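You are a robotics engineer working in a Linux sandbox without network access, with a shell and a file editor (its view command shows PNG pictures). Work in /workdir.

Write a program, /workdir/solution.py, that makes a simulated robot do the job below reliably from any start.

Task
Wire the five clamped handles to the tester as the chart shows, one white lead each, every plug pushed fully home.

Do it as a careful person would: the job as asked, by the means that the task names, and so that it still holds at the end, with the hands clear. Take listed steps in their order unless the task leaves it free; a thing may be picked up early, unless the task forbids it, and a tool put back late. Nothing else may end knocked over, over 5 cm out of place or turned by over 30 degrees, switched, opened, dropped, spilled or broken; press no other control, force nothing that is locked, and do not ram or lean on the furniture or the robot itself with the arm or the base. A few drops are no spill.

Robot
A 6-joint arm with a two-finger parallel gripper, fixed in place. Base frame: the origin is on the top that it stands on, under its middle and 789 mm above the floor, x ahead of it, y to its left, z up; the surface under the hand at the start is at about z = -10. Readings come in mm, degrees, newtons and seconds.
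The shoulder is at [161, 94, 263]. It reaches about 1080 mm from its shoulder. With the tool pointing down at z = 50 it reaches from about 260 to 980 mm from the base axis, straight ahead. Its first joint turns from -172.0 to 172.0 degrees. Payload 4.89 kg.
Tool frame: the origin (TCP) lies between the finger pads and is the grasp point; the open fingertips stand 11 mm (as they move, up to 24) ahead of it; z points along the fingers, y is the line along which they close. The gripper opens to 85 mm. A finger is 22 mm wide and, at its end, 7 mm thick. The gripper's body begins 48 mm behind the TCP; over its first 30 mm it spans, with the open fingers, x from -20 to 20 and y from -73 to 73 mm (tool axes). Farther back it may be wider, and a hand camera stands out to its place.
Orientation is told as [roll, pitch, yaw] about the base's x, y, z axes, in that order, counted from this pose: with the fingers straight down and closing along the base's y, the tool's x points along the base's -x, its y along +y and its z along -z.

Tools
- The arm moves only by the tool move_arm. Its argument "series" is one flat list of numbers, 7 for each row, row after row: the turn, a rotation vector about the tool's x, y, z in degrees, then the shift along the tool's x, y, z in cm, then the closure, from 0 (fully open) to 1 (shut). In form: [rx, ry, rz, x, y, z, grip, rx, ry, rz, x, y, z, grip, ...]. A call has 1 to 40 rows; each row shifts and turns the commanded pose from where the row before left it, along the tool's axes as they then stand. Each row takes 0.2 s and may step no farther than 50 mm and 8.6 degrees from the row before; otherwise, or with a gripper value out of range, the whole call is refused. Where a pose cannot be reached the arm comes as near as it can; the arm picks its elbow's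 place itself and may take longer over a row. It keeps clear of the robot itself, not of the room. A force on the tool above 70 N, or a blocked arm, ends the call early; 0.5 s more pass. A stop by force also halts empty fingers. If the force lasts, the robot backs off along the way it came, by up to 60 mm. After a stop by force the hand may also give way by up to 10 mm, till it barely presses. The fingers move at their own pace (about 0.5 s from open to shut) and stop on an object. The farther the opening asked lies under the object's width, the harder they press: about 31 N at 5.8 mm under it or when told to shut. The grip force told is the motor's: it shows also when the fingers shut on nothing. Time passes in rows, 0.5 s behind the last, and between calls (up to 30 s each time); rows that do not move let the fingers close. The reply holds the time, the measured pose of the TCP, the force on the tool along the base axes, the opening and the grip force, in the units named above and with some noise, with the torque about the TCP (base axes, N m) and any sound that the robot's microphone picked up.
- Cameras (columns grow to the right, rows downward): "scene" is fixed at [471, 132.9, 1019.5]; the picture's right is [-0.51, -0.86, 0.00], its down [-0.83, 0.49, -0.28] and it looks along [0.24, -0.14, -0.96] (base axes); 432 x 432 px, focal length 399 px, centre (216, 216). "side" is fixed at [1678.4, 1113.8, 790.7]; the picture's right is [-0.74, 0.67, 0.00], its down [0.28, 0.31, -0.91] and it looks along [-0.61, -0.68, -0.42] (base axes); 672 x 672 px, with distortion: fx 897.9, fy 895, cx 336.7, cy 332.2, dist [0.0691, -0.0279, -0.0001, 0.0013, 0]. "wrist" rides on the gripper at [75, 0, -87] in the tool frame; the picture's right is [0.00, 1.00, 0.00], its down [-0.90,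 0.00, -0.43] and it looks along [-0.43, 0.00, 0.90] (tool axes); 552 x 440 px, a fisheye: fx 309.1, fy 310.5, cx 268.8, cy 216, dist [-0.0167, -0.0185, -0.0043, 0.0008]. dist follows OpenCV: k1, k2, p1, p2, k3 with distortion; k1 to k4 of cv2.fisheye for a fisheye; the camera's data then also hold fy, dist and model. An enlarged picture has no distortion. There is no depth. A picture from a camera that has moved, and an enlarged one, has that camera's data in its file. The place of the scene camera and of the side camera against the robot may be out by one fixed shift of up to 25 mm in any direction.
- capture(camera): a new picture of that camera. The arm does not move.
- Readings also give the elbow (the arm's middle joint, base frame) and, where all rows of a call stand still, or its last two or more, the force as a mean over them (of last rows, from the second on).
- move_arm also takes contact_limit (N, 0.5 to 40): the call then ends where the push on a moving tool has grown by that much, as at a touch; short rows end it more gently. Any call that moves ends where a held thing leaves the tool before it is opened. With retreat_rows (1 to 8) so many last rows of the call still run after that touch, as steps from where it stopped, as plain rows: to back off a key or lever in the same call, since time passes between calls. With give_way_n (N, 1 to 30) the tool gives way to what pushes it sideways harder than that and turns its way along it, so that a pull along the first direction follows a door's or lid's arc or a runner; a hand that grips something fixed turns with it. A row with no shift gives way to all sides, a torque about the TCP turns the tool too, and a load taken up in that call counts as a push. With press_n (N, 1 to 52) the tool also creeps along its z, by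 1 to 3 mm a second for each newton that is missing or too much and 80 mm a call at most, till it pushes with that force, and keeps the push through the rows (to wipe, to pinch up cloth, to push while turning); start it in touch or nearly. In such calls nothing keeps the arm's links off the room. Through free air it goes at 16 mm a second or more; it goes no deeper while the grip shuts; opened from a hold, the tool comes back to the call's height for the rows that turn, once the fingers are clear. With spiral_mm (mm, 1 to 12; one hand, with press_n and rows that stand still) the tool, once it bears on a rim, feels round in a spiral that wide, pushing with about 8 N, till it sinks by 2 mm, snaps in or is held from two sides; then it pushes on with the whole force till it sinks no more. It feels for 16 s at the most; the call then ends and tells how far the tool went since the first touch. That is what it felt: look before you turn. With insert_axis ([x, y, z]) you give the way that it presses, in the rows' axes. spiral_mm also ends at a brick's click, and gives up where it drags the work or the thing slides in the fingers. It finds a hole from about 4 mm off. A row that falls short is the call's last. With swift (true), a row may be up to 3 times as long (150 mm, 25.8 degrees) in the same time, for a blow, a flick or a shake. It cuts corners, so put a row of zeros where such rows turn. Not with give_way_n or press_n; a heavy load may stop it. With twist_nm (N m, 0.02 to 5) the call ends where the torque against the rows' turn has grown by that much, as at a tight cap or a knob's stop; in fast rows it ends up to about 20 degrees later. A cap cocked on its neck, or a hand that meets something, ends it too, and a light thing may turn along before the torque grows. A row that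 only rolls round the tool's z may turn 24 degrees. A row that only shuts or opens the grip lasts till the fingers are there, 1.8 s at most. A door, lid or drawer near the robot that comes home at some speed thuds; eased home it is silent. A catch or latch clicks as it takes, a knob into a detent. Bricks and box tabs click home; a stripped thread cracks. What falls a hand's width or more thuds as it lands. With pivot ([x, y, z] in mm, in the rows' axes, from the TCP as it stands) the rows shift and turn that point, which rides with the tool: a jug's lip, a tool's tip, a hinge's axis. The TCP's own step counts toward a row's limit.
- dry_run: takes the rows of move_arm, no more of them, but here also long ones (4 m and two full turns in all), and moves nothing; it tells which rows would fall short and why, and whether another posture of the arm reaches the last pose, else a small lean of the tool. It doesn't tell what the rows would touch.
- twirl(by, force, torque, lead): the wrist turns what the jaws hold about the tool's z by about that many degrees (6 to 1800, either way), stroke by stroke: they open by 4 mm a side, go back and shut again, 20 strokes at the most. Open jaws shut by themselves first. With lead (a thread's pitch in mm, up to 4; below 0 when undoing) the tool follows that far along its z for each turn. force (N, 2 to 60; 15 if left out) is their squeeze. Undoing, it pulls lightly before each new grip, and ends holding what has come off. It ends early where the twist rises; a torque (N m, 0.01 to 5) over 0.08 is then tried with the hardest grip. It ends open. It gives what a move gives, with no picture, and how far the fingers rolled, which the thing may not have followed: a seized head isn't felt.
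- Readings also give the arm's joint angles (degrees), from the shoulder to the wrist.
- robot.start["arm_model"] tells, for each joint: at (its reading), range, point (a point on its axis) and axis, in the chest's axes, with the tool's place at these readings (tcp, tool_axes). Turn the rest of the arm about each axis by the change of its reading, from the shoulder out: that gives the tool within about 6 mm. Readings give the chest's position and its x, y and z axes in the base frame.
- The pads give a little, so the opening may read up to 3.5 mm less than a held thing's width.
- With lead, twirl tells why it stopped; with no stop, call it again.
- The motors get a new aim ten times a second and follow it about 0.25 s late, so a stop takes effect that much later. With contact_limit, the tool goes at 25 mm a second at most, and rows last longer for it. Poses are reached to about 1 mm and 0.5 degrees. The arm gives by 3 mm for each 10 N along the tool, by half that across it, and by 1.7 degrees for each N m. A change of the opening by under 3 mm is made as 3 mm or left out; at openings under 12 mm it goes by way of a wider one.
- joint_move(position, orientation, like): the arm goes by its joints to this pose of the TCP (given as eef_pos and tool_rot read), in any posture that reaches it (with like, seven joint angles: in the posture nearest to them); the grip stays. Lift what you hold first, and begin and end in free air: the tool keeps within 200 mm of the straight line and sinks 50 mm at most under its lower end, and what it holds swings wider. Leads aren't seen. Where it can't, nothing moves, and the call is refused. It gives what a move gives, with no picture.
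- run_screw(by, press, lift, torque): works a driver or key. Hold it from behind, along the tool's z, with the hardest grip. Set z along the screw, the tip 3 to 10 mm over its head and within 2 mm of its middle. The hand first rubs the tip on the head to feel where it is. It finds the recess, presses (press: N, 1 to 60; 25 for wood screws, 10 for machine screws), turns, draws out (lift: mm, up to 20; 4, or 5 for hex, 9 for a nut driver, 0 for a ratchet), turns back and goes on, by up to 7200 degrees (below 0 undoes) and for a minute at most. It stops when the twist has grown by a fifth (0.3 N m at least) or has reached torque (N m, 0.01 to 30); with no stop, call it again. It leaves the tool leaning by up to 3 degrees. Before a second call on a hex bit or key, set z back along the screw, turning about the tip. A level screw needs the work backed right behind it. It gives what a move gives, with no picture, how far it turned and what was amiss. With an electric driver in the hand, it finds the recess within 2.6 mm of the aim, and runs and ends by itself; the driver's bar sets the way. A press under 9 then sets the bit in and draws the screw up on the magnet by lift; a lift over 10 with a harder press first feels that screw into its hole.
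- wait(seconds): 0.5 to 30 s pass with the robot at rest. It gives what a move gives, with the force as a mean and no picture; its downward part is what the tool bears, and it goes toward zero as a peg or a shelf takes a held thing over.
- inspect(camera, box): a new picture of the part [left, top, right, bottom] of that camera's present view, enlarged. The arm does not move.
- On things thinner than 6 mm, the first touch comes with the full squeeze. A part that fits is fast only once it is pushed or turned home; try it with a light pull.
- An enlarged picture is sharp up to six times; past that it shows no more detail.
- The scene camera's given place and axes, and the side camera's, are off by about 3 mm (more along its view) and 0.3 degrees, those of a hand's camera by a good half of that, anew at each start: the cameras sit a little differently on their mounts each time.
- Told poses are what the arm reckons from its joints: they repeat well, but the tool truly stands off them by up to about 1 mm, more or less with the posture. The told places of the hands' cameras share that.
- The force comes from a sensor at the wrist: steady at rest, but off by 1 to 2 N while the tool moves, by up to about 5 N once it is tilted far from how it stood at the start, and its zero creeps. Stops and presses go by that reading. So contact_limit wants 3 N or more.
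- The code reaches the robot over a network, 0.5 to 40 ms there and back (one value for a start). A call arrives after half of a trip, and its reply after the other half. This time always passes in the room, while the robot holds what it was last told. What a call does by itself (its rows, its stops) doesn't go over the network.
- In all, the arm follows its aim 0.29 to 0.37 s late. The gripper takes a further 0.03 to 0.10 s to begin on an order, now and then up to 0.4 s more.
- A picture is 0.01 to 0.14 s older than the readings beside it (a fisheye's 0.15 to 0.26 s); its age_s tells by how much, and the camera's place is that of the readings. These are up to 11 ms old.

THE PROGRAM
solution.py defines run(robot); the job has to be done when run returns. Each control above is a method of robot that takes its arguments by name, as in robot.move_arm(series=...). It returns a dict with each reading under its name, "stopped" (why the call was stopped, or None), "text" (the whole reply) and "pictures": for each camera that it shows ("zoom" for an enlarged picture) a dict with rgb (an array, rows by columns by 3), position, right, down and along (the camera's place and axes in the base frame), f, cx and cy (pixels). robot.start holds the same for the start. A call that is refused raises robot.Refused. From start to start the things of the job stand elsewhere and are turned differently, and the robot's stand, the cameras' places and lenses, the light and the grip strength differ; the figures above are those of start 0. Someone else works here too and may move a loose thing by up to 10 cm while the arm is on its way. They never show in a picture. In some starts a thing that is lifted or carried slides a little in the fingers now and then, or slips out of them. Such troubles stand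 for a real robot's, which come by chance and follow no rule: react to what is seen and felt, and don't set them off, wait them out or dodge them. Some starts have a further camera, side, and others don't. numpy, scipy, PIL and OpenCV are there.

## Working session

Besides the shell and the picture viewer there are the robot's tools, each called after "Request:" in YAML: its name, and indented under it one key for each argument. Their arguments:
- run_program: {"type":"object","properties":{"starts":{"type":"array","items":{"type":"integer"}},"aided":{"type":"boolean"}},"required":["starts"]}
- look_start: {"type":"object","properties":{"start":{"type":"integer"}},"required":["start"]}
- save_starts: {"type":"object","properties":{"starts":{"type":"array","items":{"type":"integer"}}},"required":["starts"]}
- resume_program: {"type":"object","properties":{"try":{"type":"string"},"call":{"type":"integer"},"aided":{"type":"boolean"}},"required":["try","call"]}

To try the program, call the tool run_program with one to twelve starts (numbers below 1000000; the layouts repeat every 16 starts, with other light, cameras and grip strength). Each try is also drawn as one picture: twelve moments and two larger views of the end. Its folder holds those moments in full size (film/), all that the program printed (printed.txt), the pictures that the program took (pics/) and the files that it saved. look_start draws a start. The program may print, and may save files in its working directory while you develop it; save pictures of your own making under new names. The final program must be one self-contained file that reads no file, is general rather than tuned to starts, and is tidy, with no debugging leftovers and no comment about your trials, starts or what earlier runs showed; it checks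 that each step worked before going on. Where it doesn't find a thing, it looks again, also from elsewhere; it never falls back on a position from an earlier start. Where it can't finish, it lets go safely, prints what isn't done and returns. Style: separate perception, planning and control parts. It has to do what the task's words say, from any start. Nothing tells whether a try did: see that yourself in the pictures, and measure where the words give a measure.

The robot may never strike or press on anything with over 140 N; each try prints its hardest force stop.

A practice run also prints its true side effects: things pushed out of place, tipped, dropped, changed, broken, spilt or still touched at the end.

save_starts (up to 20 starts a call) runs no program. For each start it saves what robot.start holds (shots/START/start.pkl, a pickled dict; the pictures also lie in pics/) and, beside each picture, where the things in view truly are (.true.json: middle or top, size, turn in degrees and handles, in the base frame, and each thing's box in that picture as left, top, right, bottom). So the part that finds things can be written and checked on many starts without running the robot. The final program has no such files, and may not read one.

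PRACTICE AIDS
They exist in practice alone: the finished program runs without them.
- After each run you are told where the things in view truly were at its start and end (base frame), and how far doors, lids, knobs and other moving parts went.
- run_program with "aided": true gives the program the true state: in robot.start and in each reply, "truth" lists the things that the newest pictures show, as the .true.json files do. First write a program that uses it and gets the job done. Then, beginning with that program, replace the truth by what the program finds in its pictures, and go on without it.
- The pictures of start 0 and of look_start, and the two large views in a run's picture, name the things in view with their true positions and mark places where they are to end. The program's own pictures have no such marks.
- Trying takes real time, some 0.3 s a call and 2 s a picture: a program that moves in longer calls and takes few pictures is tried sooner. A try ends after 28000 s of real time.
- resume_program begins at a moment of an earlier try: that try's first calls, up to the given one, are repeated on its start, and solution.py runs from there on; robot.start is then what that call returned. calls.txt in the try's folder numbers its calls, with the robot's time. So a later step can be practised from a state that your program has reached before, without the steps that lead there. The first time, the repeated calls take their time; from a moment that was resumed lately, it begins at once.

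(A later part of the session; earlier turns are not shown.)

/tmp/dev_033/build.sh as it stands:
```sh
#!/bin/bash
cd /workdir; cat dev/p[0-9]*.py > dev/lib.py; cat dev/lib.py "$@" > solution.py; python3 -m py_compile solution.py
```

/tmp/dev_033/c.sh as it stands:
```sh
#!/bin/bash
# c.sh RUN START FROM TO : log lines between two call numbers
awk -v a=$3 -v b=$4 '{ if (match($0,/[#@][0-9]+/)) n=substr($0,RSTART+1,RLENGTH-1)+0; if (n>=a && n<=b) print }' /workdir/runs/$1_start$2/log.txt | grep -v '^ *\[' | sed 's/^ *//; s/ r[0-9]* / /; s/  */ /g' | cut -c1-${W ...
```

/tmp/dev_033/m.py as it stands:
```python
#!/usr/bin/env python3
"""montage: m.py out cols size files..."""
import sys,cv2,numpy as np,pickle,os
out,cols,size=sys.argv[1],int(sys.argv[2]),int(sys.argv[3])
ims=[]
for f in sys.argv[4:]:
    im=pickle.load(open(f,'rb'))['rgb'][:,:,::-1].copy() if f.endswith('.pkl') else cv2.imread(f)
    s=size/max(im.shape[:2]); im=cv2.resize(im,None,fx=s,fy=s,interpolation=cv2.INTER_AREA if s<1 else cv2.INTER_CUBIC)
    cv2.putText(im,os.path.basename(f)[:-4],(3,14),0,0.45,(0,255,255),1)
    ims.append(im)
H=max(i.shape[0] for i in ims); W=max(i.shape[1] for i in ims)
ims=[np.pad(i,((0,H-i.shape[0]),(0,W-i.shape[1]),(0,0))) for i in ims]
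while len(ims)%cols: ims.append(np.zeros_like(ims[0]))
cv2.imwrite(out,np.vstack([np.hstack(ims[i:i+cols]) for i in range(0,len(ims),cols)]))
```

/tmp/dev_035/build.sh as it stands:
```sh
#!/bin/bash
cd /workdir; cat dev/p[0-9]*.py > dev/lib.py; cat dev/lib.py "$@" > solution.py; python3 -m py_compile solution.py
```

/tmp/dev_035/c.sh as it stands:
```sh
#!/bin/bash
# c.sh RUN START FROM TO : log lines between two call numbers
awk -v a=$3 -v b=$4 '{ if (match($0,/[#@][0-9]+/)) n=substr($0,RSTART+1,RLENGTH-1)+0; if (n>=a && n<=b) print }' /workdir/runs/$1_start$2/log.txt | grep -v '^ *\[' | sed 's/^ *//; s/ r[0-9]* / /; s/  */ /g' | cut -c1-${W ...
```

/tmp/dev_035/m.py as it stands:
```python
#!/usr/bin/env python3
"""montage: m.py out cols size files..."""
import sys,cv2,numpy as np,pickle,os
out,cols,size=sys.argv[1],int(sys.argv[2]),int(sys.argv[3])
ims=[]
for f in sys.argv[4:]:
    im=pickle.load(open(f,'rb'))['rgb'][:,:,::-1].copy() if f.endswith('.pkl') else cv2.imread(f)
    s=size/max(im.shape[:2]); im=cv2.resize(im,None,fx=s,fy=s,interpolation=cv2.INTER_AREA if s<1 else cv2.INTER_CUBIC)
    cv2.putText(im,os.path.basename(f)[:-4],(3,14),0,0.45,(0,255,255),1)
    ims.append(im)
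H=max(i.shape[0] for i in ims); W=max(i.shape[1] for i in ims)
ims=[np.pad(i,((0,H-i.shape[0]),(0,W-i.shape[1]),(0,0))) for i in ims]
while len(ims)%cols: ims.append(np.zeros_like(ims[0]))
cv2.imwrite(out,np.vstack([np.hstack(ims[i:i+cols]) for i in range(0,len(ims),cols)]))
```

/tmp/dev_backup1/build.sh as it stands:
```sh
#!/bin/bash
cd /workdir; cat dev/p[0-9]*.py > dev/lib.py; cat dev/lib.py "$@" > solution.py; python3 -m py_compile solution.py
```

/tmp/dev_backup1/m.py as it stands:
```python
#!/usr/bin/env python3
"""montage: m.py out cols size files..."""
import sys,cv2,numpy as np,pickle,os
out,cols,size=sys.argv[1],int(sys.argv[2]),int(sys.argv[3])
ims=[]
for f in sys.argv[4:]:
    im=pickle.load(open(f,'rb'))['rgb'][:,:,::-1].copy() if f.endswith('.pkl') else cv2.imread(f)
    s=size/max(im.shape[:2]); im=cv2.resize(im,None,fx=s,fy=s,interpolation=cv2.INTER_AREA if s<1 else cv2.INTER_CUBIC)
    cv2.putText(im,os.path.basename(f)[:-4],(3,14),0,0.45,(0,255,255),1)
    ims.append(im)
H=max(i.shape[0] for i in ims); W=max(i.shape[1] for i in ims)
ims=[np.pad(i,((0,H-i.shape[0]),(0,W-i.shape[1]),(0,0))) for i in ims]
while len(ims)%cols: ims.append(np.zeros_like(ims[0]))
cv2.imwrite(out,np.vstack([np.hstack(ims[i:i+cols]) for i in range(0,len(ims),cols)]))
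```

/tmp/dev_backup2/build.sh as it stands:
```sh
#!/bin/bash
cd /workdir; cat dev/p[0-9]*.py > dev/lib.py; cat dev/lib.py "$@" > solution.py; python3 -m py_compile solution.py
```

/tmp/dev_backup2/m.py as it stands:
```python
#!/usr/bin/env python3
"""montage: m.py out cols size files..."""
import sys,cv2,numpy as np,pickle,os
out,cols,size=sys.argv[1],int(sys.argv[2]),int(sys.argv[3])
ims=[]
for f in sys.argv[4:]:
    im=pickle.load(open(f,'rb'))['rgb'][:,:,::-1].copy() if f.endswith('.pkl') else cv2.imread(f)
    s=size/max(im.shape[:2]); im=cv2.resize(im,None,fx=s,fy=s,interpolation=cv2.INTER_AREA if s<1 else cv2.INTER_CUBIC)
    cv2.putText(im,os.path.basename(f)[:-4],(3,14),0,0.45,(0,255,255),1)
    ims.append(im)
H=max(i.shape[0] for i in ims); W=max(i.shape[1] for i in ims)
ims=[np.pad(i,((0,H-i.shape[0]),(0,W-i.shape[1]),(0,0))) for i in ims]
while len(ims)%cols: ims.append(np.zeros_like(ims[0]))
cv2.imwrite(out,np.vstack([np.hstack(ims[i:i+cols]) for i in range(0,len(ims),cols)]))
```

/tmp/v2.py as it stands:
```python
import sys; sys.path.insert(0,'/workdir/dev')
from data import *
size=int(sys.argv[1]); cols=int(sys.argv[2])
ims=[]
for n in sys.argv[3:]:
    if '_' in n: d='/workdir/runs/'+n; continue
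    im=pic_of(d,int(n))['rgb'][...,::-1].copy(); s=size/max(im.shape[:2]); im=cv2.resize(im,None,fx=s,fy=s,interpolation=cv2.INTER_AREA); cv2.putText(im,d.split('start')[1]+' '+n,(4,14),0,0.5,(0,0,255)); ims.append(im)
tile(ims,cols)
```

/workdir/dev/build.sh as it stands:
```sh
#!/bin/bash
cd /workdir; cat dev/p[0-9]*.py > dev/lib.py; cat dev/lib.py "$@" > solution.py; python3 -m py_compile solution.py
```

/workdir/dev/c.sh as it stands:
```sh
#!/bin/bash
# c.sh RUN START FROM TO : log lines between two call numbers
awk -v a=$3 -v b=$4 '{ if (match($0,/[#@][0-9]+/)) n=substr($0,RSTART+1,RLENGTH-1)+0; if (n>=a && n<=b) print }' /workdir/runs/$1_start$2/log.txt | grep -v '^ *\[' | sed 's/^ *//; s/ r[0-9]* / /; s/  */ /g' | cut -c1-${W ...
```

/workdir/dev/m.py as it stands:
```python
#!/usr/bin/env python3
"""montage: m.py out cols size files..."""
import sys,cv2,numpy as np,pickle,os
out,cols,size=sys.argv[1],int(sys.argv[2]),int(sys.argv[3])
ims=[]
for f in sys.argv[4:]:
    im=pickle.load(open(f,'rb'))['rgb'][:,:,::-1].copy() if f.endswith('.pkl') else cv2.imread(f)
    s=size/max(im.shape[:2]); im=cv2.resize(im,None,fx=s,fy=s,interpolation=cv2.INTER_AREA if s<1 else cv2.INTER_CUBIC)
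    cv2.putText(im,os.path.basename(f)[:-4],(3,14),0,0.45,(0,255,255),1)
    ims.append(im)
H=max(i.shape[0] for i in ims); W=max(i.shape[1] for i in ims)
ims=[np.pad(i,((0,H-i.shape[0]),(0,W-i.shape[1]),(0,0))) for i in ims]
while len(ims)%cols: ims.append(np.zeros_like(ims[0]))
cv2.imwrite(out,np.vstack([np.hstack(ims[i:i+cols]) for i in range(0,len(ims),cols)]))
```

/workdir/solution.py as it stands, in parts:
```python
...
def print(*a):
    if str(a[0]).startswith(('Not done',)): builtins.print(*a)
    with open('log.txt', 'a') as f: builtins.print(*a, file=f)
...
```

```bash
cd /workdir && N=22 W=130 dev/c.sh 044 105 470 487; N=14 W=130 dev/c.sh 044 113 187 198; python3 /tmp/v2.py 420 4 044_start105 487 530 044_start113 192 193
```

```text
#470 t985.3 n2 [-115.7 22. 77. ] F [-3.1 0.8 32.7] g 11.9 J6 132.5
#471 t986.4 n2 [-115.9 21.7 77.3] F [-1.8 1.5 32.6] g 11.9 J6 131.6
#472 t987.4 n2 [-115.5 21.8 77.1] F [-1.9 0.4 32.1] g 11.9 J6 131.9
#473 t988.5 n2 [-115.8 21.8 77.1] F [-0.6 2.2 31.6] g 11.9 J6 132.1
#474 t989.5 n2 [-115.7 21.8 77.1] F [-1.3 1.9 34.7] g 11.9 J6 132.3
#475 t990.6 n2 [-115.7 21.9 77. ] F [-0.5 2.1 31.4] g 11.9 J6 131.9
#476 t991.8 n3 [-115.3 23.4 75.4] F [-3.5 1.4 36.1] g 11.9 J6 136.2
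#477 t993.1 n3 [-115.2 24.6 74.5] F [-0.9 0.3 35.8] g 11.9 J6 139.3
#478 t994.3 n3 [-115.2 24.7 73.1] F [-4.1 -5.1 39.6] g 11.9 J6 142.4
#479 t995.5 n3 [-115.7 23.9 73. ] F [ 2.2 3.3 24.7] g 11.9 J6 139.0 heard: snap
#480 t996.6 n2 [-115.5 23.8 73. ] F [-1. 2.7 30.6] g 11.9 J6 138.8
#481 t997.6 n2 [-115.6 24.2 72.5] F [-0.9 0.4 33.6] g 11.9 J6 140.6
#482 t999.0 n3 [-115.4 22.8 73.7] F [-1.3 1.9 32.8] g 11.9 J6 135.7
#483 t1000.0 n2 [-115.5 23.4 73.3] F [-2.9 0.2 37.2] g 11.9 J6 138.7
#484 t1001.5 n4 [-115.5 23.3 73.3] F [-0.7 1.2 1.7] g 11.9 J6 138.3
<push_home @484 seated 9 tip [ 9.5 -0.4 0.1] 
#485 t1002.9 n1 [-115.4 23. 73.8] F [-2.3 1.2 1.6] g 26.4 J6 138.3
#486 t1004.4 n4 [-103.8 87.1 106.6] F [-0.4 1.1 1.2] g 26.4 J6 144.5
><plug_in @486 (Pose([556.2 87.2 69.1] 154.7) Pose([ 0. 0. 27.] 59.8)) 
><connect_port @486 (Pose([556.2 87.2 69.1] 154.7) Pose([ 0. 0. 27.] 59.8)) 
<gap_over_port @487 1.96 
<ring_is_clear @487 True 
#187 t392.9 n15 4.0 [231.3 62.7 26.1] F [-0.6 0.1 1.3] g 19.5 J6 100.1 stopped in row 13: touch
#188 t393.8 n1 [230.3 62.5 26.8] F [ 0.5 -0.3 0.8] g 19.5 J6 100.1
#189 t399.4 n1 [230.3 62.5 26.8] F [ 0.3 -0.4 1.1] g 11.5 J6 100.6
<close_on @189 move(230,60 h74 z[-0.1 -0.2 -1. ] w12 o20 c1 cost1.4) Pose([ 1.7 0. 17.3] 121.9) 
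#190 t400.5 n2 [229.8 62.5 51.1] F [ 2.4 -1. 0.5] g 11.5 J6 100.6
><pick @190 None 
><pick_loose_lead @190 False 
>connect_port @190
>lay_out @190
#191 t415.7 n15 10.0 [207.5 98.3 390.4] F [-0.1 -0.1 -0.2] g 11.5 J6 97.9 stopped in row 14: touch
!!SETBACK lay_out @191 the arm stopped: stopped in row 14: the force on the tool changed by as much as was asked; the commanded po
Trying again: the arm stopped: stopped in row 14: the force on the tool changed by as much as was asked; the commanded pose now li
#194 t419.4 n15 [232.2 62.5 39.9] F [-0.6 -0.4 0.3] g 11.5 J6 100.2
#195 t420.5 n1 [232.4 63.7 39.9] F [-0.2 -0.6 0.8] g 45.0 J6 99.8
```

View /workdir/v/a.png

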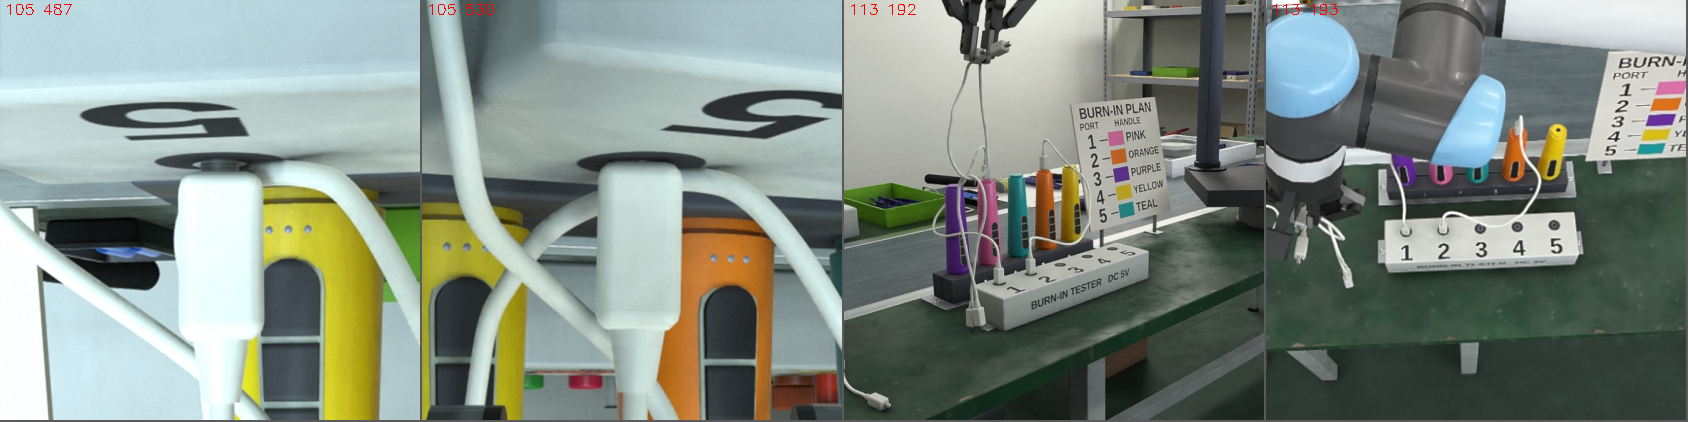

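```bash
cd /workdir && dev/build.sh && cp solution.py /tmp/final_c.py && awk 'length>100' solution.py; python3 -m pyflakes solution.py 2>&1 | head; python3 - <<'E'
import ast,re
s=open('/workdir/solution.py').read(); t=ast.parse(s)
names=[n.name for n in ast.walk(t) if isinstance(n,(ast.FunctionDef,ast.ClassDef))]+[x.id for n in t.body if isinstance(n,ast.Assign) for x in n.targets if isinstance(x,ast.Name)]
print('unused',[n for n in set(names) if len(re.findall(r'\b'+n+r'\b',s))<2], len(s.splitlines()))
print(re.findall(r'open\(|pickle|truth|import time',s))
E
```

```text
python3.13: No module named pyflakes
unused ['run'] 1850
[]
```

Request:
run_program:
  starts: [114,115,116,117,118,119,120,121,122,123,124,125]

```text
start 114: the program ran to its end; ended at 1245 s after 561 calls; force stops 0; side effects: none; picture: runs/049_start114/film.png
truly, at the start (base frame, mm): white lead middle [1008.0, -96.0, 4.0]; white plug middle [1015.0, -8.0, 4.0], turned -149.0 degrees; white plug middle [1039.0, 11.0, 3.0], turned 158.0 degrees; white lead middle [979.0, -71.0, -1.0]; white plug middle [969.0, 56.0, 3.0], turned 162.0 degrees; white plug middle [979.0, -13.0, 3.0], turned 140.0 degrees; white lead middle [891.0, -40.0, 0.0]; white plug middle [893.0, 70.0, 3.0], turned -179.0 degrees; white plug middle [857.0, 45.0, 3.0], turned 150.0 degrees; white lead middle [438.0, -66.0, 16.0]; white plug middle [486.0, 20.0, 3.0], turned -176.0 degrees; white plug middle [365.0, -16.0, 3.0], turned -152.0 degrees; white lead middle [411.0, 49.0, -1.0]; white plug middle [406.0, 143.0, 3.0], turned -161.0 degrees; white plug middle [347.0, 152.0, 3.0], turned -142.0 degrees
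truly, at the end (base frame, mm): white lead middle [606.0, -30.0, 158.0]; white plug middle [554.0, 9.0, 59.0], turned -103.0 degrees; white plug middle [668.0, -99.0, 189.0], turned -3.0 degrees; white lead middle [560.0, -37.0, 127.0]; white plug middle [549.0, -92.0, 190.0], turned -160.0 degrees; white plug middle [614.0, 6.0, 59.0], turned 168.0 degrees; white lead middle [719.0, -38.0, 175.0]; white plug middle [788.0, -106.0, 190.0], turned -3.0 degrees; white plug middle [674.0, 3.0, 58.0], turned 167.0 degrees; white lead middle [630.0, -27.0, 143.0]; white plug middle [609.0, -95.0, 189.0], turned 87.0 degrees; white plug middle [734.0, -1.0, 58.0], turned 167.0 degrees; white lead middle [769.0, -81.0, 124.0]; white plug middle [794.0, -4.0, 59.0], turned -12.0 degrees; white plug middle [729.0, -102.0, 190.0], turned -90.0 degrees
Port 1 is wired.
Trying again: a plug does not lie where it was expected.
Trying again: a plug does not lie where it was expected.
Trying again: there is no clear way for the arm.
Trying again: a plug does not lie where it was expected.
Trying again: a plug does not lie where it was expected.
Port 2 is wired.
Port 3 is wired.
Port 4 is wired.
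Port 5 is wired.

start 115: the program ran to its end; ended at 1044 s after 493 calls; force stops 0; side effects: none; picture: runs/049_start115/film.png
truly, at the start (base frame, mm): white lead middle [695.0, -779.0, -1.0]; white plug middle [783.0, -724.0, 2.0], turned 106.0 degrees; white plug middle [759.0, -696.0, 2.0], turned 145.0 degrees; white lead middle [647.0, -723.0, -1.0]; white plug middle [698.0, -639.0, 2.0], turned 156.0 degrees; white plug middle [692.0, -620.0, 2.0], turned 148.0 degrees; white lead middle [650.0, -568.0, 2.0]; white plug middle [739.0, -515.0, 5.0], turned 82.0 degrees; white plug middle [691.0, -513.0, 2.0], turned 66.0 degrees; white lead middle [265.0, -415.0, 2.0]; white plug middle [337.0, -323.0, 2.0], turned 177.0 degrees; white plug middle [268.0, -315.0, 2.0], turned 171.0 degrees; white lead middle [270.0, -274.0, -1.0]; white plug middle [308.0, -185.0, 2.0], turned 180.0 degrees; white plug middle [298.0, -163.0, 2.0], turned 164.0 degrees
truly, at the end (base frame, mm): white lead middle [383.0, -450.0, 166.0]; white plug middle [399.0, -549.0, 189.0], turned 138.0 degrees; white plug middle [378.0, -392.0, 58.0], turned 38.0 degrees; white lead middle [335.0, -409.0, 141.0]; white plug middle [310.0, -468.0, 189.0], turned -22.0 degrees; white plug middle [423.0, -433.0, 58.0], turned 128.0 degrees; white lead middle [453.0, -540.0, 174.0]; white plug middle [468.0, -473.0, 58.0], turned 127.0 degrees; white plug middle [488.0, -629.0, 190.0], turned 138.0 degrees; white lead middle [420.0, -474.0, 132.0]; white plug middle [355.0, -508.0, 189.0], turned -40.0 degrees; white plug middle [512.0, -513.0, 58.0], turned 128.0 degrees; white lead middle [487.0, -612.0, 140.0]; white plug middle [557.0, -553.0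, 58.0], turned 129.0 degrees; white plug middle [444.0, -589.0, 189.0], turned -42.0 degrees
Port 1 is wired.
Port 2 is wired.
Port 3 is wired.
Port 4 is wired.
Port 5 is wired.

start 116: the program ran to its end; ended at 838 s after 389 calls; force stops 0; side effects: none; picture: runs/049_start116/film.png
truly, at the start (base frame, mm): white lead middle [1044.0, -82.0, 3.0]; white plug middle [1075.0, 23.0, 6.0], turned 172.0 degrees; white plug middle [1036.0, 24.0, 6.0], turned 174.0 degrees; white lead middle [1002.0, -67.0, 3.0]; white plug middle [994.0, 40.0, 6.0], turned -170.0 degrees; white plug middle [956.0, 30.0, 6.0], turned -164.0 degrees; white lead middle [849.0, -46.0, 3.0]; white plug middle [867.0, 30.0, 6.0], turned 136.0 degrees; white plug middle [867.0, 62.0, 6.0], turned 133.0 degrees; white lead middle [416.0, -65.0, 2.0]; white plug middle [457.0, -6.0, 6.0], turned -133.0 degrees; white plug middle [407.0, 59.0, 6.0], turned -172.0 degrees; white lead middle [351.0, -205.0, 2.0]; white plug middle [430.0, -145.0, 6.0], turned 106.0 degrees; white plug middle [331.0, -85.0, 6.0], turned -180.0 degrees
truly, at the end (base frame, mm): white lead middle [633.0, -79.0, 162.0]; white plug middle [671.0, -150.0, 193.0], turned 92.0 degrees; white plug middle [548.0, -52.0, 62.0], turned 172.0 degrees; white lead middle [526.0, -93.0, 150.0]; white plug middle [552.0, -154.0, 193.0], turned 22.0 degrees; white plug middle [608.0, -50.0, 62.0], turned 171.0 degrees; white lead middle [733.0, -89.0, 151.0]; white plug middle [791.0, -146.0, 193.0], turned 92.0 degrees; white plug middle [668.0, -48.0, 62.0], turned 172.0 degrees; white lead middle [700.0, -108.0, 192.0]; white plug middle [611.0, -151.0, 193.0], turned -178.0 degrees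; white plug middle [728.0, -46.0, 62.0], turned 171.0 degrees; white lead middle [710.0, -89.0, 142.0]; white plug middle [731.0, -148.0, 193.0], turned 3.0 degrees; white plug middle [788.0, -44.0, 62.0], turned 171.0 degrees
truly, parts that move: finished handle number eleven mode button slides from 0 (shut) to 1 (open) mm: -0 at the start, -0 to -0 on the way, -0 at the end; finished handle number eleven plus button slides from 0 (shut) to 1 (open) mm: -0 at the start, -0 to -0 on the way, -0 at the end; finished handle number eleven minus button slides from 0 (shut) to 1 (open) mm: -0 at the start, -0 to -0 on the way, -0 at the end
Port 1 is wired.
Port 2 is wired.
Port 3 is wired.
Port 4 is wired.
Port 5 is wired.

start 117: the program ran to its end; ended at 1070 s after 504 calls; force stops 0; side effects: none; picture: runs/049_start117/film.png
truly, at the start (base frame, mm): white lead middle [1058.0, -142.0, -7.0]; white plug middle [1076.0, -38.0, -3.0], turned 163.0 degrees; white plug middle [1045.0, -36.0, -3.0], turned -173.0 degrees; white lead middle [970.0, -193.0, -7.0]; white plug middle [1012.0, -133.0, -3.0], turned 169.0 degrees; white plug middle [982.0, -74.0, -3.0], turned -171.0 degrees; white lead middle [863.0, -15.0, -5.0]; white plug middle [806.0, 53.0, -3.0], turned -160.0 degrees; white plug middle [785.0, 59.0, -3.0], turned -175.0 degrees; white lead middle [428.0, -134.0, -6.0]; white plug middle [447.0, -43.0, -3.0], turned -168.0 degrees; white plug middle [489.0, -54.0, -3.0], turned 149.0 degrees; white lead middle [319.0, -158.0, -7.0]; white plug middle [376.0, -85.0, -3.0], turned 144.0 degrees; white plug middle [318.0, -36.0, -3.0], turned 147.0 degrees; finished handle number eleven minus button middle [199.0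, -390.0, 23.0], slid to -0.0 (shut 0.0, open 1.0)
truly, at the end (base frame, mm): white lead middle [596.0, -108.0, 162.0]; white plug middle [665.0, -190.0, 184.0], turned -94.0 degrees; white plug middle [553.0, -80.0, 53.0], turned 20.0 degrees; white lead middle [538.0, -137.0, 118.0]; white plug middle [546.0, -182.0, 184.0], turned -74.0 degrees; white plug middle [612.0, -84.0, 53.0], turned 166.0 degrees; white lead middle [765.0, -121.0, 131.0]; white plug middle [792.0, -97.0, 53.0], turned -104.0 degrees; white plug middle [725.0, -194.0, 184.0], turned 154.0 degrees; white lead middle [726.0, -149.0, 153.0]; white plug middle [785.0, -198.0, 184.0], turned 86.0 degrees; white plug middle [672.0, -88.0, 53.0], turned 166.0 degrees; white lead middle [657.0, -138.0, 122.0]; white plug middle [606.0, -185.0, 184.0], turned 177.0 degrees; white plug middle [732.0, -92.0, 53.0], turned 167.0 degrees
truly, parts that move: finished handle number eleven minus button slides from 0 (shut) to 1 (open) mm: -0 at the start, -0 to -0 on the way, -0 at the end; finished handle number eleven plus button slides from 0 (shut) to 1 (open) mm: -0 at the start, -0 to -0 on the way, -0 at the end; finished handle number eleven power button slides from 0 (shut) to 1 (open) mm: -0 at the start, -0 to -0 on the way, -0 at the end; finished handle number eleven mode button slides from 0 (shut) to 1 (open) mm: -0 at the start, -0 to -0 on the way, -0 at the end
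Port 1 is wired.
Port 2 is wired.
Port 3 is wired.
Port 4 is wired.
Trying again: a cord lies under the plug.
Port 5 is wired.

start 118: the program ran to its end; ended at 938 s after 434 calls; force stops 0; side effects: none; picture: runs/049_start118/film.png
truly, at the start (base frame, mm): white lead middle [677.0, -759.0, -7.0]; white plug middle [778.0, -733.0, -3.0], turned 133.0 degrees; white plug middle [735.0, -648.0, -3.0], turned 124.0 degrees; white lead middle [570.0, -793.0, -7.0]; white plug middle [613.0, -739.0, -3.0], turned 162.0 degrees; white plug middle [621.0, -703.0, -3.0], turned 147.0 degrees; white lead middle [584.0, -589.0, -6.0]; white plug middle [681.0, -548.0, -3.0], turned 103.0 degrees; white plug middle [657.0, -520.0, -3.0], turned 94.0 degrees; white lead middle [188.0, -388.0, -7.0]; white plug middle [280.0, -371.0, -3.0], turned 141.0 degrees; white plug middle [275.0, -302.0, -3.0], turned 120.0 degrees; white lead middle [145.0, -205.0, -7.0]; white plug middle [225.0, -268.0, -3.0], turned 104.0 degrees; white plug middle [267.0, -159.0, -3.0], turned 90.0 degrees; finished handle number eleven minus button middle [-127.0, -393.0, 21.0], slid to -0.0 (shut 0.0, open 1.0)
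truly, at the end (base frame, mm): white lead middle [337.0, -475.0, 147.0]; white plug middle [353.0, -560.0, 184.0], turned 134.0 degrees; white plug middle [343.0, -403.0, 53.0], turned 124.0 degrees; white lead middle [291.0, -421.0, 132.0]; white plug middle [270.0, -473.0, 184.0], turned -25.0 degrees; white plug middle [385.0, -446.0, 53.0], turned 124.0 degrees; white lead middle [429.0, -572.0, 146.0]; white plug middle [435.0, -647.0, 184.0], turned 45.0 degrees; white plug middle [426.0, -490.0, 53.0], turned 123.0 degrees; white lead middle [375.0, -552.0, 150.0]; white plug middle [311.0, -516.0, 184.0], turned 135.0 degrees; white plug middle [468.0, -533.0, 53.0], turned 123.0 degrees; white lead middle [428.0, -559.0, 130.0]; white plug middle [394.0, -603.0, 183.0], turned -136.0 degrees; white plug middle [509.0, -576.0, 53.0], turned 123.0 degrees
truly, parts that move: finished handle number eleven minus button slides from 0 (shut) to 1 (open) mm: -0 at the start, -0 to -0 on the way, -0 at the end; finished handle number eleven power button slides from 0 (shut) to 1 (open) mm: -0 at the start, -0 to -0 on the way, -0 at the end; finished handle number eleven plus button slides from 0 (shut) to 1 (open) mm: -0 at the start, -0 to -0 on the way, -0 at the end
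Port 1 is wired.
Port 2 is wired.
Port 3 is wired.
Port 4 is wired.
Port 5 is wired.

start 119: the program ran to its end; ended at 933 s after 419 calls; force stops 0; side effects: none; picture: runs/049_start119/film.png
truly, at the start (base frame, mm): white lead middle [1061.0, -9.0, -6.0]; white plug middle [1061.0, 94.0, -3.0], turned -155.0 degrees; white plug middle [1040.0, 82.0, -4.0], turned -165.0 degrees; white lead middle [970.0, 78.0, -7.0]; white plug middle [1031.0, 176.0, -4.0], turned 169.0 degrees; white plug middle [981.0, 178.0, -4.0], turned 156.0 degrees; white lead middle [942.0, 104.0, -4.0]; white plug middle [888.0, 200.0, -4.0], turned -127.0 degrees; white plug middle [835.0, 147.0, -4.0], turned -127.0 degrees; white lead middle [373.0, -9.0, -7.0]; white plug middle [450.0, 68.0, -4.0], turned 145.0 degrees; white plug middle [417.0, 90.0, -4.0], turned 145.0 degrees; white lead middle [443.0, 91.0, -1.0]; white plug middle [400.0, 194.0, -4.0], turned 165.0 degrees; white plug middle [382.0, 139.0, -4.0], turned -108.0 degrees; finished handle number eleven minus button middle [228.0, -293.0, 24.0], slid to -0.0 (shut 0.0, open 1.0)
truly, at the end (base frame, mm): white lead middle [604.0, 10.0, 154.0]; white plug middle [670.0, -43.0, 183.0], turned -178.0 degrees; white plug middle [546.0, 54.0, 52.0], turned 172.0 degrees; white lead middle [530.0, 17.0, 140.0]; white plug middle [550.0, -48.0, 183.0], turned 23.0 degrees; white plug middle [606.0, 56.0, 52.0], turned 172.0 degrees; white lead middle [693.0, 10.0, 183.0]; white plug middle [790.0, -39.0, 183.0], turned -88.0 degrees; white plug middle [666.0, 59.0, 52.0], turned 172.0 degrees; white lead middle [712.0, 32.0, 143.0]; white plug middle [730.0, -41.0, 183.0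], turned 3.0 degrees; white plug middle [786.0, 63.0, 52.0], turned 172.0 degrees; white lead middle [633.0, 9.0, 125.0]; white plug middle [726.0, 61.0, 52.0], turned 81.0 degrees; white plug middle [610.0, -45.0, 183.0], turned -178.0 degrees
truly, parts that move: finished handle number eleven minus button slides from 0 (shut) to 1 (open) mm: -0 at the start, -0 to -0 on the way, -0 at the end; finished handle number eleven power button slides from 0 (shut) to 1 (open) mm: -0 at the start, -0 to -0 on the way, -0 at the end; finished handle number eleven plus button slides from 0 (shut) to 1 (open) mm: -0 at the start, -0 to -0 on the way, -0 at the end
Port 1 is wired.
Port 2 is wired.
Port 3 is wired.
Port 4 is wired.
Port 5 is wired.

start 120: the program ran to its end; ended at 1638 s after 672 calls; force stops 0; side effects: none; picture: runs/049_start120/film.png
truly, at the start (base frame, mm): white lead middle [660.0, -800.0, -5.0]; white plug middle [755.0, -749.0, -2.0], turned 129.0 degrees; white plug middle [730.0, -718.0, -2.0], turned 129.0 degrees; white lead middle [562.0, -810.0, -5.0]; white plug middle [657.0, -715.0, -2.0], turned 123.0 degrees; white plug middle [599.0, -779.0, -2.0], turned 132.0 degrees; white lead middle [529.0, -684.0, -5.0]; white plug middle [606.0, -590.0, -2.0], turned 124.0 degrees; white plug middle [575.0, -662.0, -2.0], turned -162.0 degrees; white lead middle [253.0, -375.0, -6.0]; white plug middle [355.0, -302.0, -2.0], turned 145.0 degrees; white plug middle [295.0, -296.0, -2.0], turned 135.0 degrees; white lead middle [156.0, -231.0, -5.0]; white plug middle [274.0, -240.0, -2.0], turned 114.0 degrees; white plug middle [225.0, -141.0, -2.0], turned 87.0 degrees; finished handle number eleven minus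 button middle [-143.0, -393.0, 25.0], slid to -0.0 (shut 0.0, open 1.0)
truly, at the end (base frame, mm): white lead middle [325.0, -487.0, 156.0]; white plug middle [327.0, -585.0, 185.0], turned 131.0 degrees; white plug middle [326.0, -428.0, 54.0], turned 120.0 degrees; white lead middle [275.0, -496.0, 120.0]; white plug middle [365.0, -474.0, 54.0], turned 121.0 degrees; white plug middle [249.0, -494.0, 185.0], turned 60.0 degrees; white lead middle [395.0, -602.0, 167.0]; white plug middle [405.0, -677.0, 185.0], turned 131.0 degrees; white plug middle [404.0, -519.0, 54.0], turned -80.0 degrees; white lead middle [357.0, -523.0, 117.0]; white plug middle [288.0, -540.0, 185.0], turned -49.0 degrees; white plug middle [443.0, -565.0, 54.0], turned 119.0 degrees; white lead middle [430.0, -587.0, 145.0]; white plug middle [366.0, -631.0, 185.0], turned -50.0 degrees; white plug middle [482.0, -610.0, 54.0], turned 121.0 degrees
truly, parts that move: finished handle number eleven minus button slides from 0 (shut) to 1 (open) mm: -0 at the start, -0 to -0 on the way, -0 at the end; finished handle number eleven power button slides from 0 (shut) to 1 (open) mm: -0 at the start, -0 to -0 on the way, -0 at the end; finished handle number eleven mode button slides from 0 (shut) to 1 (open) mm: -0 at the start, -0 to -0 on the way, -0 at the end
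Port 1 is wired.
Port 2 is wired.
Trying again: a cord lies under the plug.
Trying again: the arm stopped: stopped in row 2: the force on the tool changed by as much as was asked; the commanded pose now lies on the row's line, as far along as the tool got.
Trying again: a plug does not lie where it was expected.
Trying again: there is no room to grasp the lead.
Trying again: a cord lies under the plug.
Trying again: the plug has slid in the fingers.
Port 3 is wired.
Port 4 is wired.
Port 5 is wired.

start 121: the program ran to its end; ended at 899 s after 435 calls; force stops 0; side effects: none; picture: runs/049_start121/film.png
truly, at the start (base frame, mm): white lead middle [1039.0, 53.0, -2.0]; white plug middle [1063.0, 165.0, 2.0], turned 171.0 degrees; white plug middle [1007.0, 152.0, 2.0], turned -170.0 degrees; white lead middle [940.0, 6.0, -2.0]; white plug middle [991.0, 101.0, 2.0], turned 162.0 degrees; white plug middle [953.0, 113.0, 2.0], turned 162.0 degrees; white lead middle [924.0, 79.0, -1.0]; white plug middle [904.0, 185.0, 2.0], turned -159.0 degrees; white plug middle [867.0, 171.0, 2.0], turned -159.0 degrees; white lead middle [457.0, -23.0, -1.0]; white plug middle [462.0, 71.0, 2.0], turned -159.0 degrees; white plug middle [437.0, 90.0, 2.0], turned 178.0 degrees; white lead middle [419.0, 31.0, -2.0]; white plug middle [391.0, 135.0, 2.0], turned -154.0 degrees; white plug middle [355.0, 118.0, 2.0], turned -154.0 degrees
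truly, at the end (base frame, mm): white lead middle [595.0, 25.0, 164.0]; white plug middle [675.0, -35.0, 189.0], turned -179.0 degrees; white plug middle [553.0, 63.0, 58.0], turned 171.0 degrees; white lead middle [531.0, 21.0, 140.0]; white plug middle [555.0, -38.0, 189.0], turned 21.0 degrees; white plug middle [613.0, 65.0, 58.0], turned 172.0 degrees; white lead middle [692.0, 17.0, 189.0]; white plug middle [795.0, -32.0, 189.0], turned 2.0 degrees; white plug middle [673.0, 66.0, 58.0], turned 172.0 degrees; white lead middle [661.0, 7.0, 144.0]; white plug middle [615.0, -37.0, 189.0], turned -89.0 degrees; white plug middle [733.0, 68.0, 58.0], turned -99.0 degrees; white lead middle [718.0, 16.0, 131.0]; white plug middle [735.0, -33.0, 189.0], turned 2.0 degrees; white plug middle [793.0, 70.0, 58.0], turned 171.0 degrees
Port 1 is wired.
Port 2 is wired.
Port 3 is wired.
Trying again: a plug does not lie where it was expected.
Port 4 is wired.
Port 5 is wired.

start 122: the program ran to its end; ended at 904 s after 409 calls; force stops 0; side effects: none; picture: runs/049_start122/film.png
truly, at the start (base frame, mm): white lead middle [932.0, -138.0, -1.0]; white plug middle [943.0, -26.0, 3.0], turned -170.0 degrees; white plug middle [907.0, -48.0, 3.0], turned 169.0 degrees; white lead middle [996.0, -73.0, -1.0]; white plug middle [1029.0, 22.0, 3.0], turned 141.0 degrees; white plug middle [979.0, 35.0, 3.0], turned 171.0 degrees; white lead middle [845.0, -67.0, -1.0]; white plug middle [880.0, 37.0, 3.0], turned 178.0 degrees; white plug middle [762.0, 25.0, 3.0], turned -160.0 degrees; white lead middle [467.0, -51.0, 1.0]; white plug middle [439.0, 31.0, 3.0], turned -118.0 degrees; white plug middle [462.0, 38.0, 3.0], turned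 -140.0 degrees; white lead middle [244.0, -76.0, -1.0]; white plug middle [342.0, -28.0, 3.0], turned 125.0 degrees; white plug middle [317.0, 3.0, 3.0], turned 136.0 degrees; finished handle number eleven minus button middle [171.0, -385.0, 31.0], slid to -0.0 (shut 0.0, open 1.0)
truly, at the end (base frame, mm): white lead middle [534.0, -157.0, 132.0]; white plug middle [585.0, -80.0, 59.0], turned 167.0 degrees; white plug middle [517.0, -176.0, 190.0], turned 107.0 degrees; white lead middle [561.0, -120.0, 165.0]; white plug middle [637.0, -185.0, 190.0], turned 176.0 degrees; white plug middle [525.0, -75.0, 59.0], turned 166.0 degrees; white lead middle [729.0, -165.0, 127.0]; white plug middle [697.0, -188.0, 190.0], turned 176.0 degrees; white plug middle [764.0, -92.0, 59.0], turned 166.0 degrees; white lead middle [681.0, -135.0, 167.0]; white plug middle [645.0, -83.0, 59.0], turned -13.0 degrees; white plug middle [757.0, -194.0, 190.0], turned -93.0 degrees; white lead middle [654.0, -103.0, 145.0]; white plug middle [704.0, -88.0, 59.0], turned -158.0 degrees; white plug middle [578.0, -181.0, 190.0], turned 176.0 degrees
truly, parts that move: finished handle number eleven minus button slides from 0 (shut) to 1 (open) mm: -0 at the start, -0 to -0 on the way, -0 at the end; finished handle number eleven power button slides from 0 (shut) to 1 (open) mm: -0 at the start, -0 to -0 on the way, -0 at the end; finished handle number eleven plus button slides from 0 (shut) to 1 (open) mm: -0 at the start, -0 to -0 on the way, -0 at the end
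Port 1 is wired.
Port 2 is wired.
Port 3 is wired.
Port 4 is wired.
Port 5 is wired.

start 123: the program ran to its end; ended at 952 s after 413 calls; force stops 0; side effects: none; picture: runs/049_start123/film.png
truly, at the start (base frame, mm): white lead middle [758.0, -653.0, -4.0]; white plug middle [859.0, -641.0, -1.0], turned 115.0 degrees; white plug middle [835.0, -556.0, -1.0], turned 125.0 degrees; white lead middle [678.0, -627.0, -4.0]; white plug middle [740.0, -602.0, -1.0], turned 138.0 degrees; white plug middle [777.0, -531.0, -1.0], turned 126.0 degrees; white lead middle [634.0, -604.0, -3.0]; white plug middle [687.0, -556.0, -1.0], turned 142.0 degrees; white plug middle [730.0, -514.0, -1.0], turned 121.0 degrees; white lead middle [314.0, -289.0, -4.0]; white plug middle [362.0, -180.0, -1.0], turned 142.0 degrees; white plug middle [387.0, -244.0, -1.0], turned 162.0 degrees; white lead middle [183.0, -348.0, -4.0]; white plug middle [276.0, -275.0, -1.0], turned 133.0 degrees; white plug middle [212.0, -251.0, -1.0], turned 162.0 degrees
truly, at the end (base frame, mm): white lead middle [395.0, -426.0, 157.0]; white plug middle [411.0, -524.0, 186.0], turned 140.0 degrees; white plug middle [384.0, -368.0, 55.0], turned 130.0 degrees; white lead middle [346.0, -379.0, 156.0]; white plug middle [319.0, -447.0, 186.0], turned -19.0 degrees; white plug middle [430.0, -407.0, 55.0], turned 130.0 degrees; white lead middle [528.0, -534.0, 153.0]; white plug middle [504.0, -600.0, 186.0], turned 51.0 degrees; white plug middle [477.0, -445.0, 55.0], turned 130.0 degrees; white lead middle [420.0, -470.0, 135.0]; white plug middle [523.0, -483.0, 55.0], turned 130.0 degrees; white plug middle [365.0, -485.0, 186.0], turned 141.0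 degrees; white lead middle [479.0, -513.0, 128.0]; white plug middle [458.0, -562.0, 186.0], turned -39.0 degrees; white plug middle [569.0, -521.0, 55.0], turned 131.0 degrees
Port 1 is wired.
Port 2 is wired.
Port 3 is wired.
Port 4 is wired.
Port 5 is wired.

start 124: the program ran to its end; ended at 941 s after 416 calls; force stops 0; side effects: none; picture: runs/049_start124/film.png
truly, at the start (base frame, mm): white lead middle [655.0, -728.0, -5.0]; white plug middle [695.0, -618.0, -3.0], turned 140.0 degrees; white plug middle [701.0, -668.0, -2.0], turned 116.0 degrees; white lead middle [705.0, -670.0, -7.0]; white plug middle [804.0, -624.0, -3.0], turned 128.0 degrees; white plug middle [779.0, -592.0, -3.0], turned 128.0 degrees; white lead middle [635.0, -637.0, -2.0]; white plug middle [691.0, -547.0, -3.0], turned 153.0 degrees; white plug middle [731.0, -687.0, 1.0], turned 39.0 degrees; white lead middle [326.0, -336.0, -6.0]; white plug middle [454.0, -308.0, -3.0], turned 89.0 degrees; white plug middle [346.0, -238.0, -3.0], turned 144.0 degrees; white lead middle [107.0, -346.0, -7.0]; white plug middle [201.0, -302.0, -3.0], turned 117.0 degrees; white plug middle [152.0, -237.0, -3.0], turned 145.0 degrees
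truly, at the end (base frame, mm): white lead middle [371.0, -448.0, 155.0]; white plug middle [367.0, -386.0, 53.0], turned -176.0 degrees; white plug middle [387.0, -542.0, 184.0], turned 138.0 degrees; white lead middle [340.0, -432.0, 119.0]; white plug middle [298.0, -460.0, 184.0], turned 158.0 degrees; white plug middle [411.0, -426.0, 53.0], turned 127.0 degrees; white lead middle [440.0, -546.0, 167.0]; white plug middle [456.0, -467.0, 53.0], turned 128.0 degrees; white plug middle [475.0, -623.0, 184.0], turned 138.0 degrees; white lead middle [465.0, -544.0, 132.0]; white plug middle [544.0, -548.0, 53.0], turned 127.0 degrees; white plug middle [431.0, -582.0, 184.0], turned 138.0 degrees; white lead middle [408.0, -485.0, 128.0]; white plug middle [499.0, -508.0, 53.0], turned 128.0 degrees; white plug middle [342.0, -501.0, 184.0], turned 138.0 degrees
Port 1 is wired.
Port 2 is wired.
Port 3 is wired.
Port 4 is wired.
Port 5 is wired.

start 125: the program ran to its end; ended at 934 s after 428 calls; force stops 0; side effects: none; picture: runs/049_start125/film.png
truly, at the start (base frame, mm): white lead middle [1038.0, -188.0, -2.0]; white plug middle [1057.0, -61.0, 0.0], turned 171.0 degrees; white plug middle [1028.0, -113.0, 1.0], turned -175.0 degrees; white lead middle [986.0, -190.0, -1.0]; white plug middle [1003.0, -79.0, 1.0], turned 178.0 degrees; white plug middle [911.0, -107.0, 0.0], turned -135.0 degrees; white lead middle [869.0, -124.0, -3.0]; white plug middle [867.0, -9.0, 0.0], turned 179.0 degrees; white plug middle [820.0, -37.0, 0.0], turned -144.0 degrees; white lead middle [464.0, -97.0, 4.0]; white plug middle [520.0, 20.0, 1.0], turned -167.0 degrees; white plug middle [451.0, -35.0, 0.0], turned 142.0 degrees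; white lead middle [402.0, -112.0, -3.0]; white plug middle [395.0, 6.0, 0.0], turned -178.0 degrees; white plug middle [358.0, -29.0, 0.0], turned -147.0 degrees; finished handle number eleven mode button middle [150.0, -376.0, 30.0], slid to -0.0 (shut 0.0, open 1.0)
truly, at the end (base frame, mm): white lead middle [580.0, -196.0, 131.0]; white plug middle [637.0, -223.0, 187.0], turned -97.0 degrees; white plug middle [530.0, -108.0, 56.0], turned -16.0 degrees; white lead middle [521.0, -177.0, 125.0]; white plug middle [589.0, -116.0, 56.0], turned 163.0 degrees; white plug middle [518.0, -209.0, 187.0], turned 103.0 degrees; white lead middle [660.0, -178.0, 186.0]; white plug middle [756.0, -237.0, 187.0], turned -7.0 degrees; white plug middle [649.0, -122.0, 56.0], turned 164.0 degrees; white lead middle [761.0, -176.0, 171.0]; white plug middle [768.0, -137.0, 56.0], turned 163.0 degrees; white plug middle [697.0, -231.0, 187.0], turned -97.0 degrees; white lead middle [613.0, -145.0, 127.0]; white plug middle [578.0, -216.0, 187.0], turned -7.0 degrees; white plug middle [709.0, -130.0, 56.0], turned 163.0 degrees
truly, parts that move: finished handle number eleven mode button slides from 0 (shut) to 1 (open) mm: -0 at the start, -0 to -0 on the way, -0 at the end; finished handle number eleven power button slides from 0 (shut) to 1 (open) mm: -0 at the start, -0 to -0 on the way, -0 at the end; finished handle number eleven plus button slides from 0 (shut) to 1 (open) mm: -0 at the start, -0 to -0 on the way, -0 at the end; finished handle number eleven minus button slides from 0 (shut) to 1 (open) mm: -0 at the start, -0 to -0 on the way, -0 at the end
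Port 1 is wired.
Port 2 is wired.
Port 3 is wired.
Port 4 is wired.
Port 5 is wired.
```

```bash
cd /workdir; ls runs/049_start114 runs/049_start114/film | tr '\n' ' '; ls runs/049_start114/pics | grep png | sed -n '14,60p' | tr '\n' ' '; head -3 runs/049_start114/calls.txt
```

```text
runs/049_start114: calls.txt film film.png pics printed.txt solution.py  runs/049_start114/film: 00_0s.png 01_38s.png 02_72s.png 03_110s.png 04_165s.png 05_262s.png 06_361s.png 07_504s.png 08_634s.png 09_905s.png 10_1083s.png 11_1245s.png 024_zoom.png 037_zoom.png 045_zoom.png 046_zoom.png 048_zoom.png 049_zoom.png 063_zoom.png 066_zoom.png 067_zoom.png 082_zoom.png 085_zoom.png 086_zoom.png 088_zoom.png 089_zoom.png 099_zoom.png 113_zoom.png 114_zoom.png 116_zoom.png 117_zoom.png 120_zoom.png 121_zoom.png 131_zoom.png 138_zoom.png 139_zoom.png 141_zoom.png 146_zoom.png 147_zoom.png 149_zoom.png 150_zoom.png 152_zoom.png 153_zoom.png 156_zoom.png 157_zoom.png 167_zoom.png 171_zoom.png 175_zoom.png 182_zoom.png 183_zoom.png 185_zoom.png 186_zoom.png 197_zoom.png 199_zoom.png 200_zoom.png 213_zoom.png 215_zoom.png 216_zoom.png 230_zoom.png 1 1.9 s move_arm
2 4.2 s move_arm
3 4.2 s inspect
```

View /workdir/runs/049_start120/film.png

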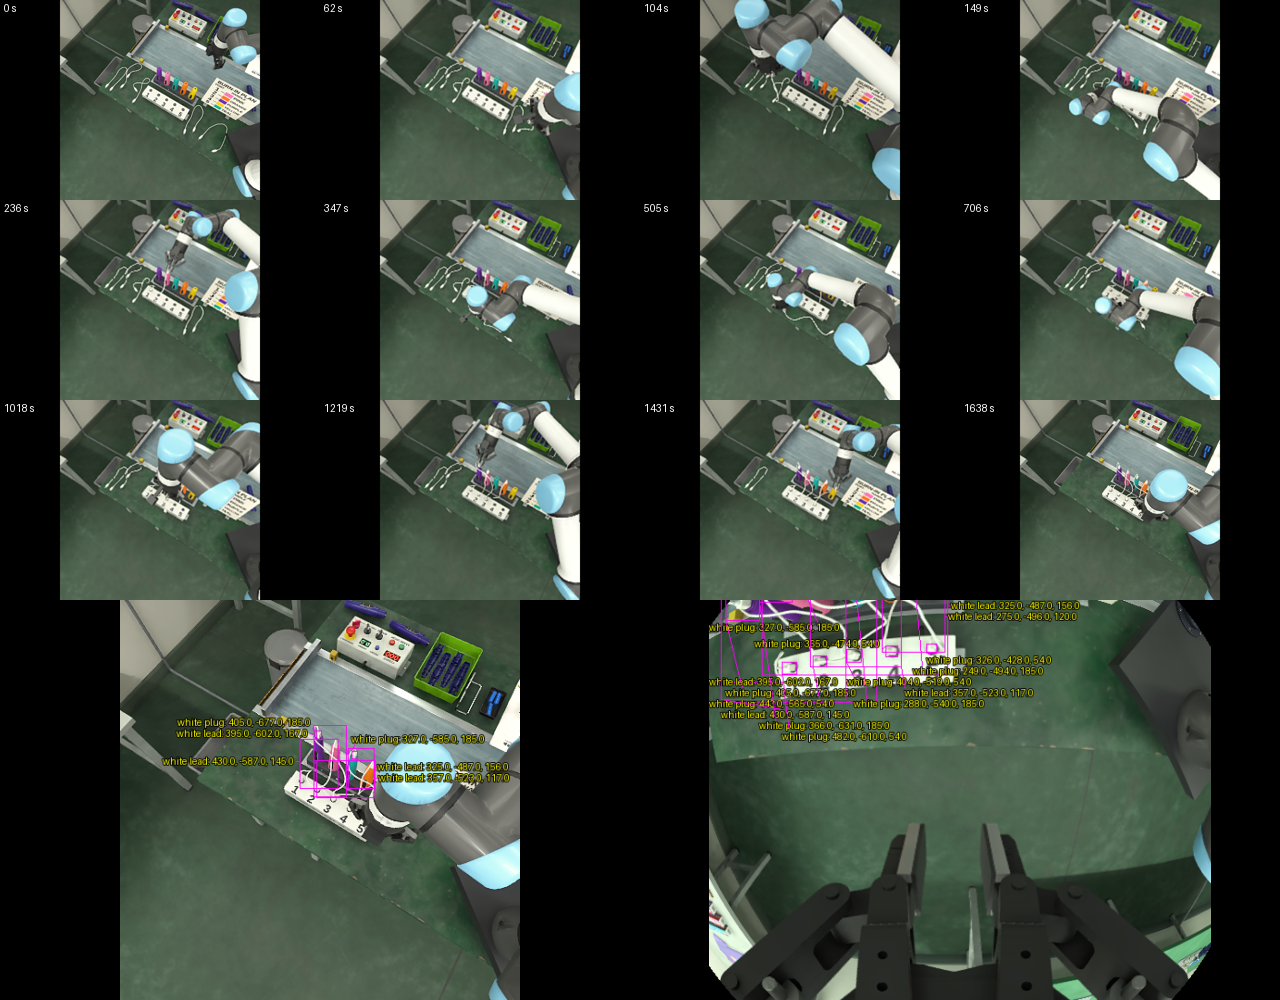

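```bash
cd /workdir && P=runs/049_start114/pics; python3 dev/m.py v/a.png 5 300 $(for n in 120 131 138 139 141 146 147 152 153 156 167 171 175 182 183; do echo $P/${n}_zoom.png; done)
```

```text
(no output)
```

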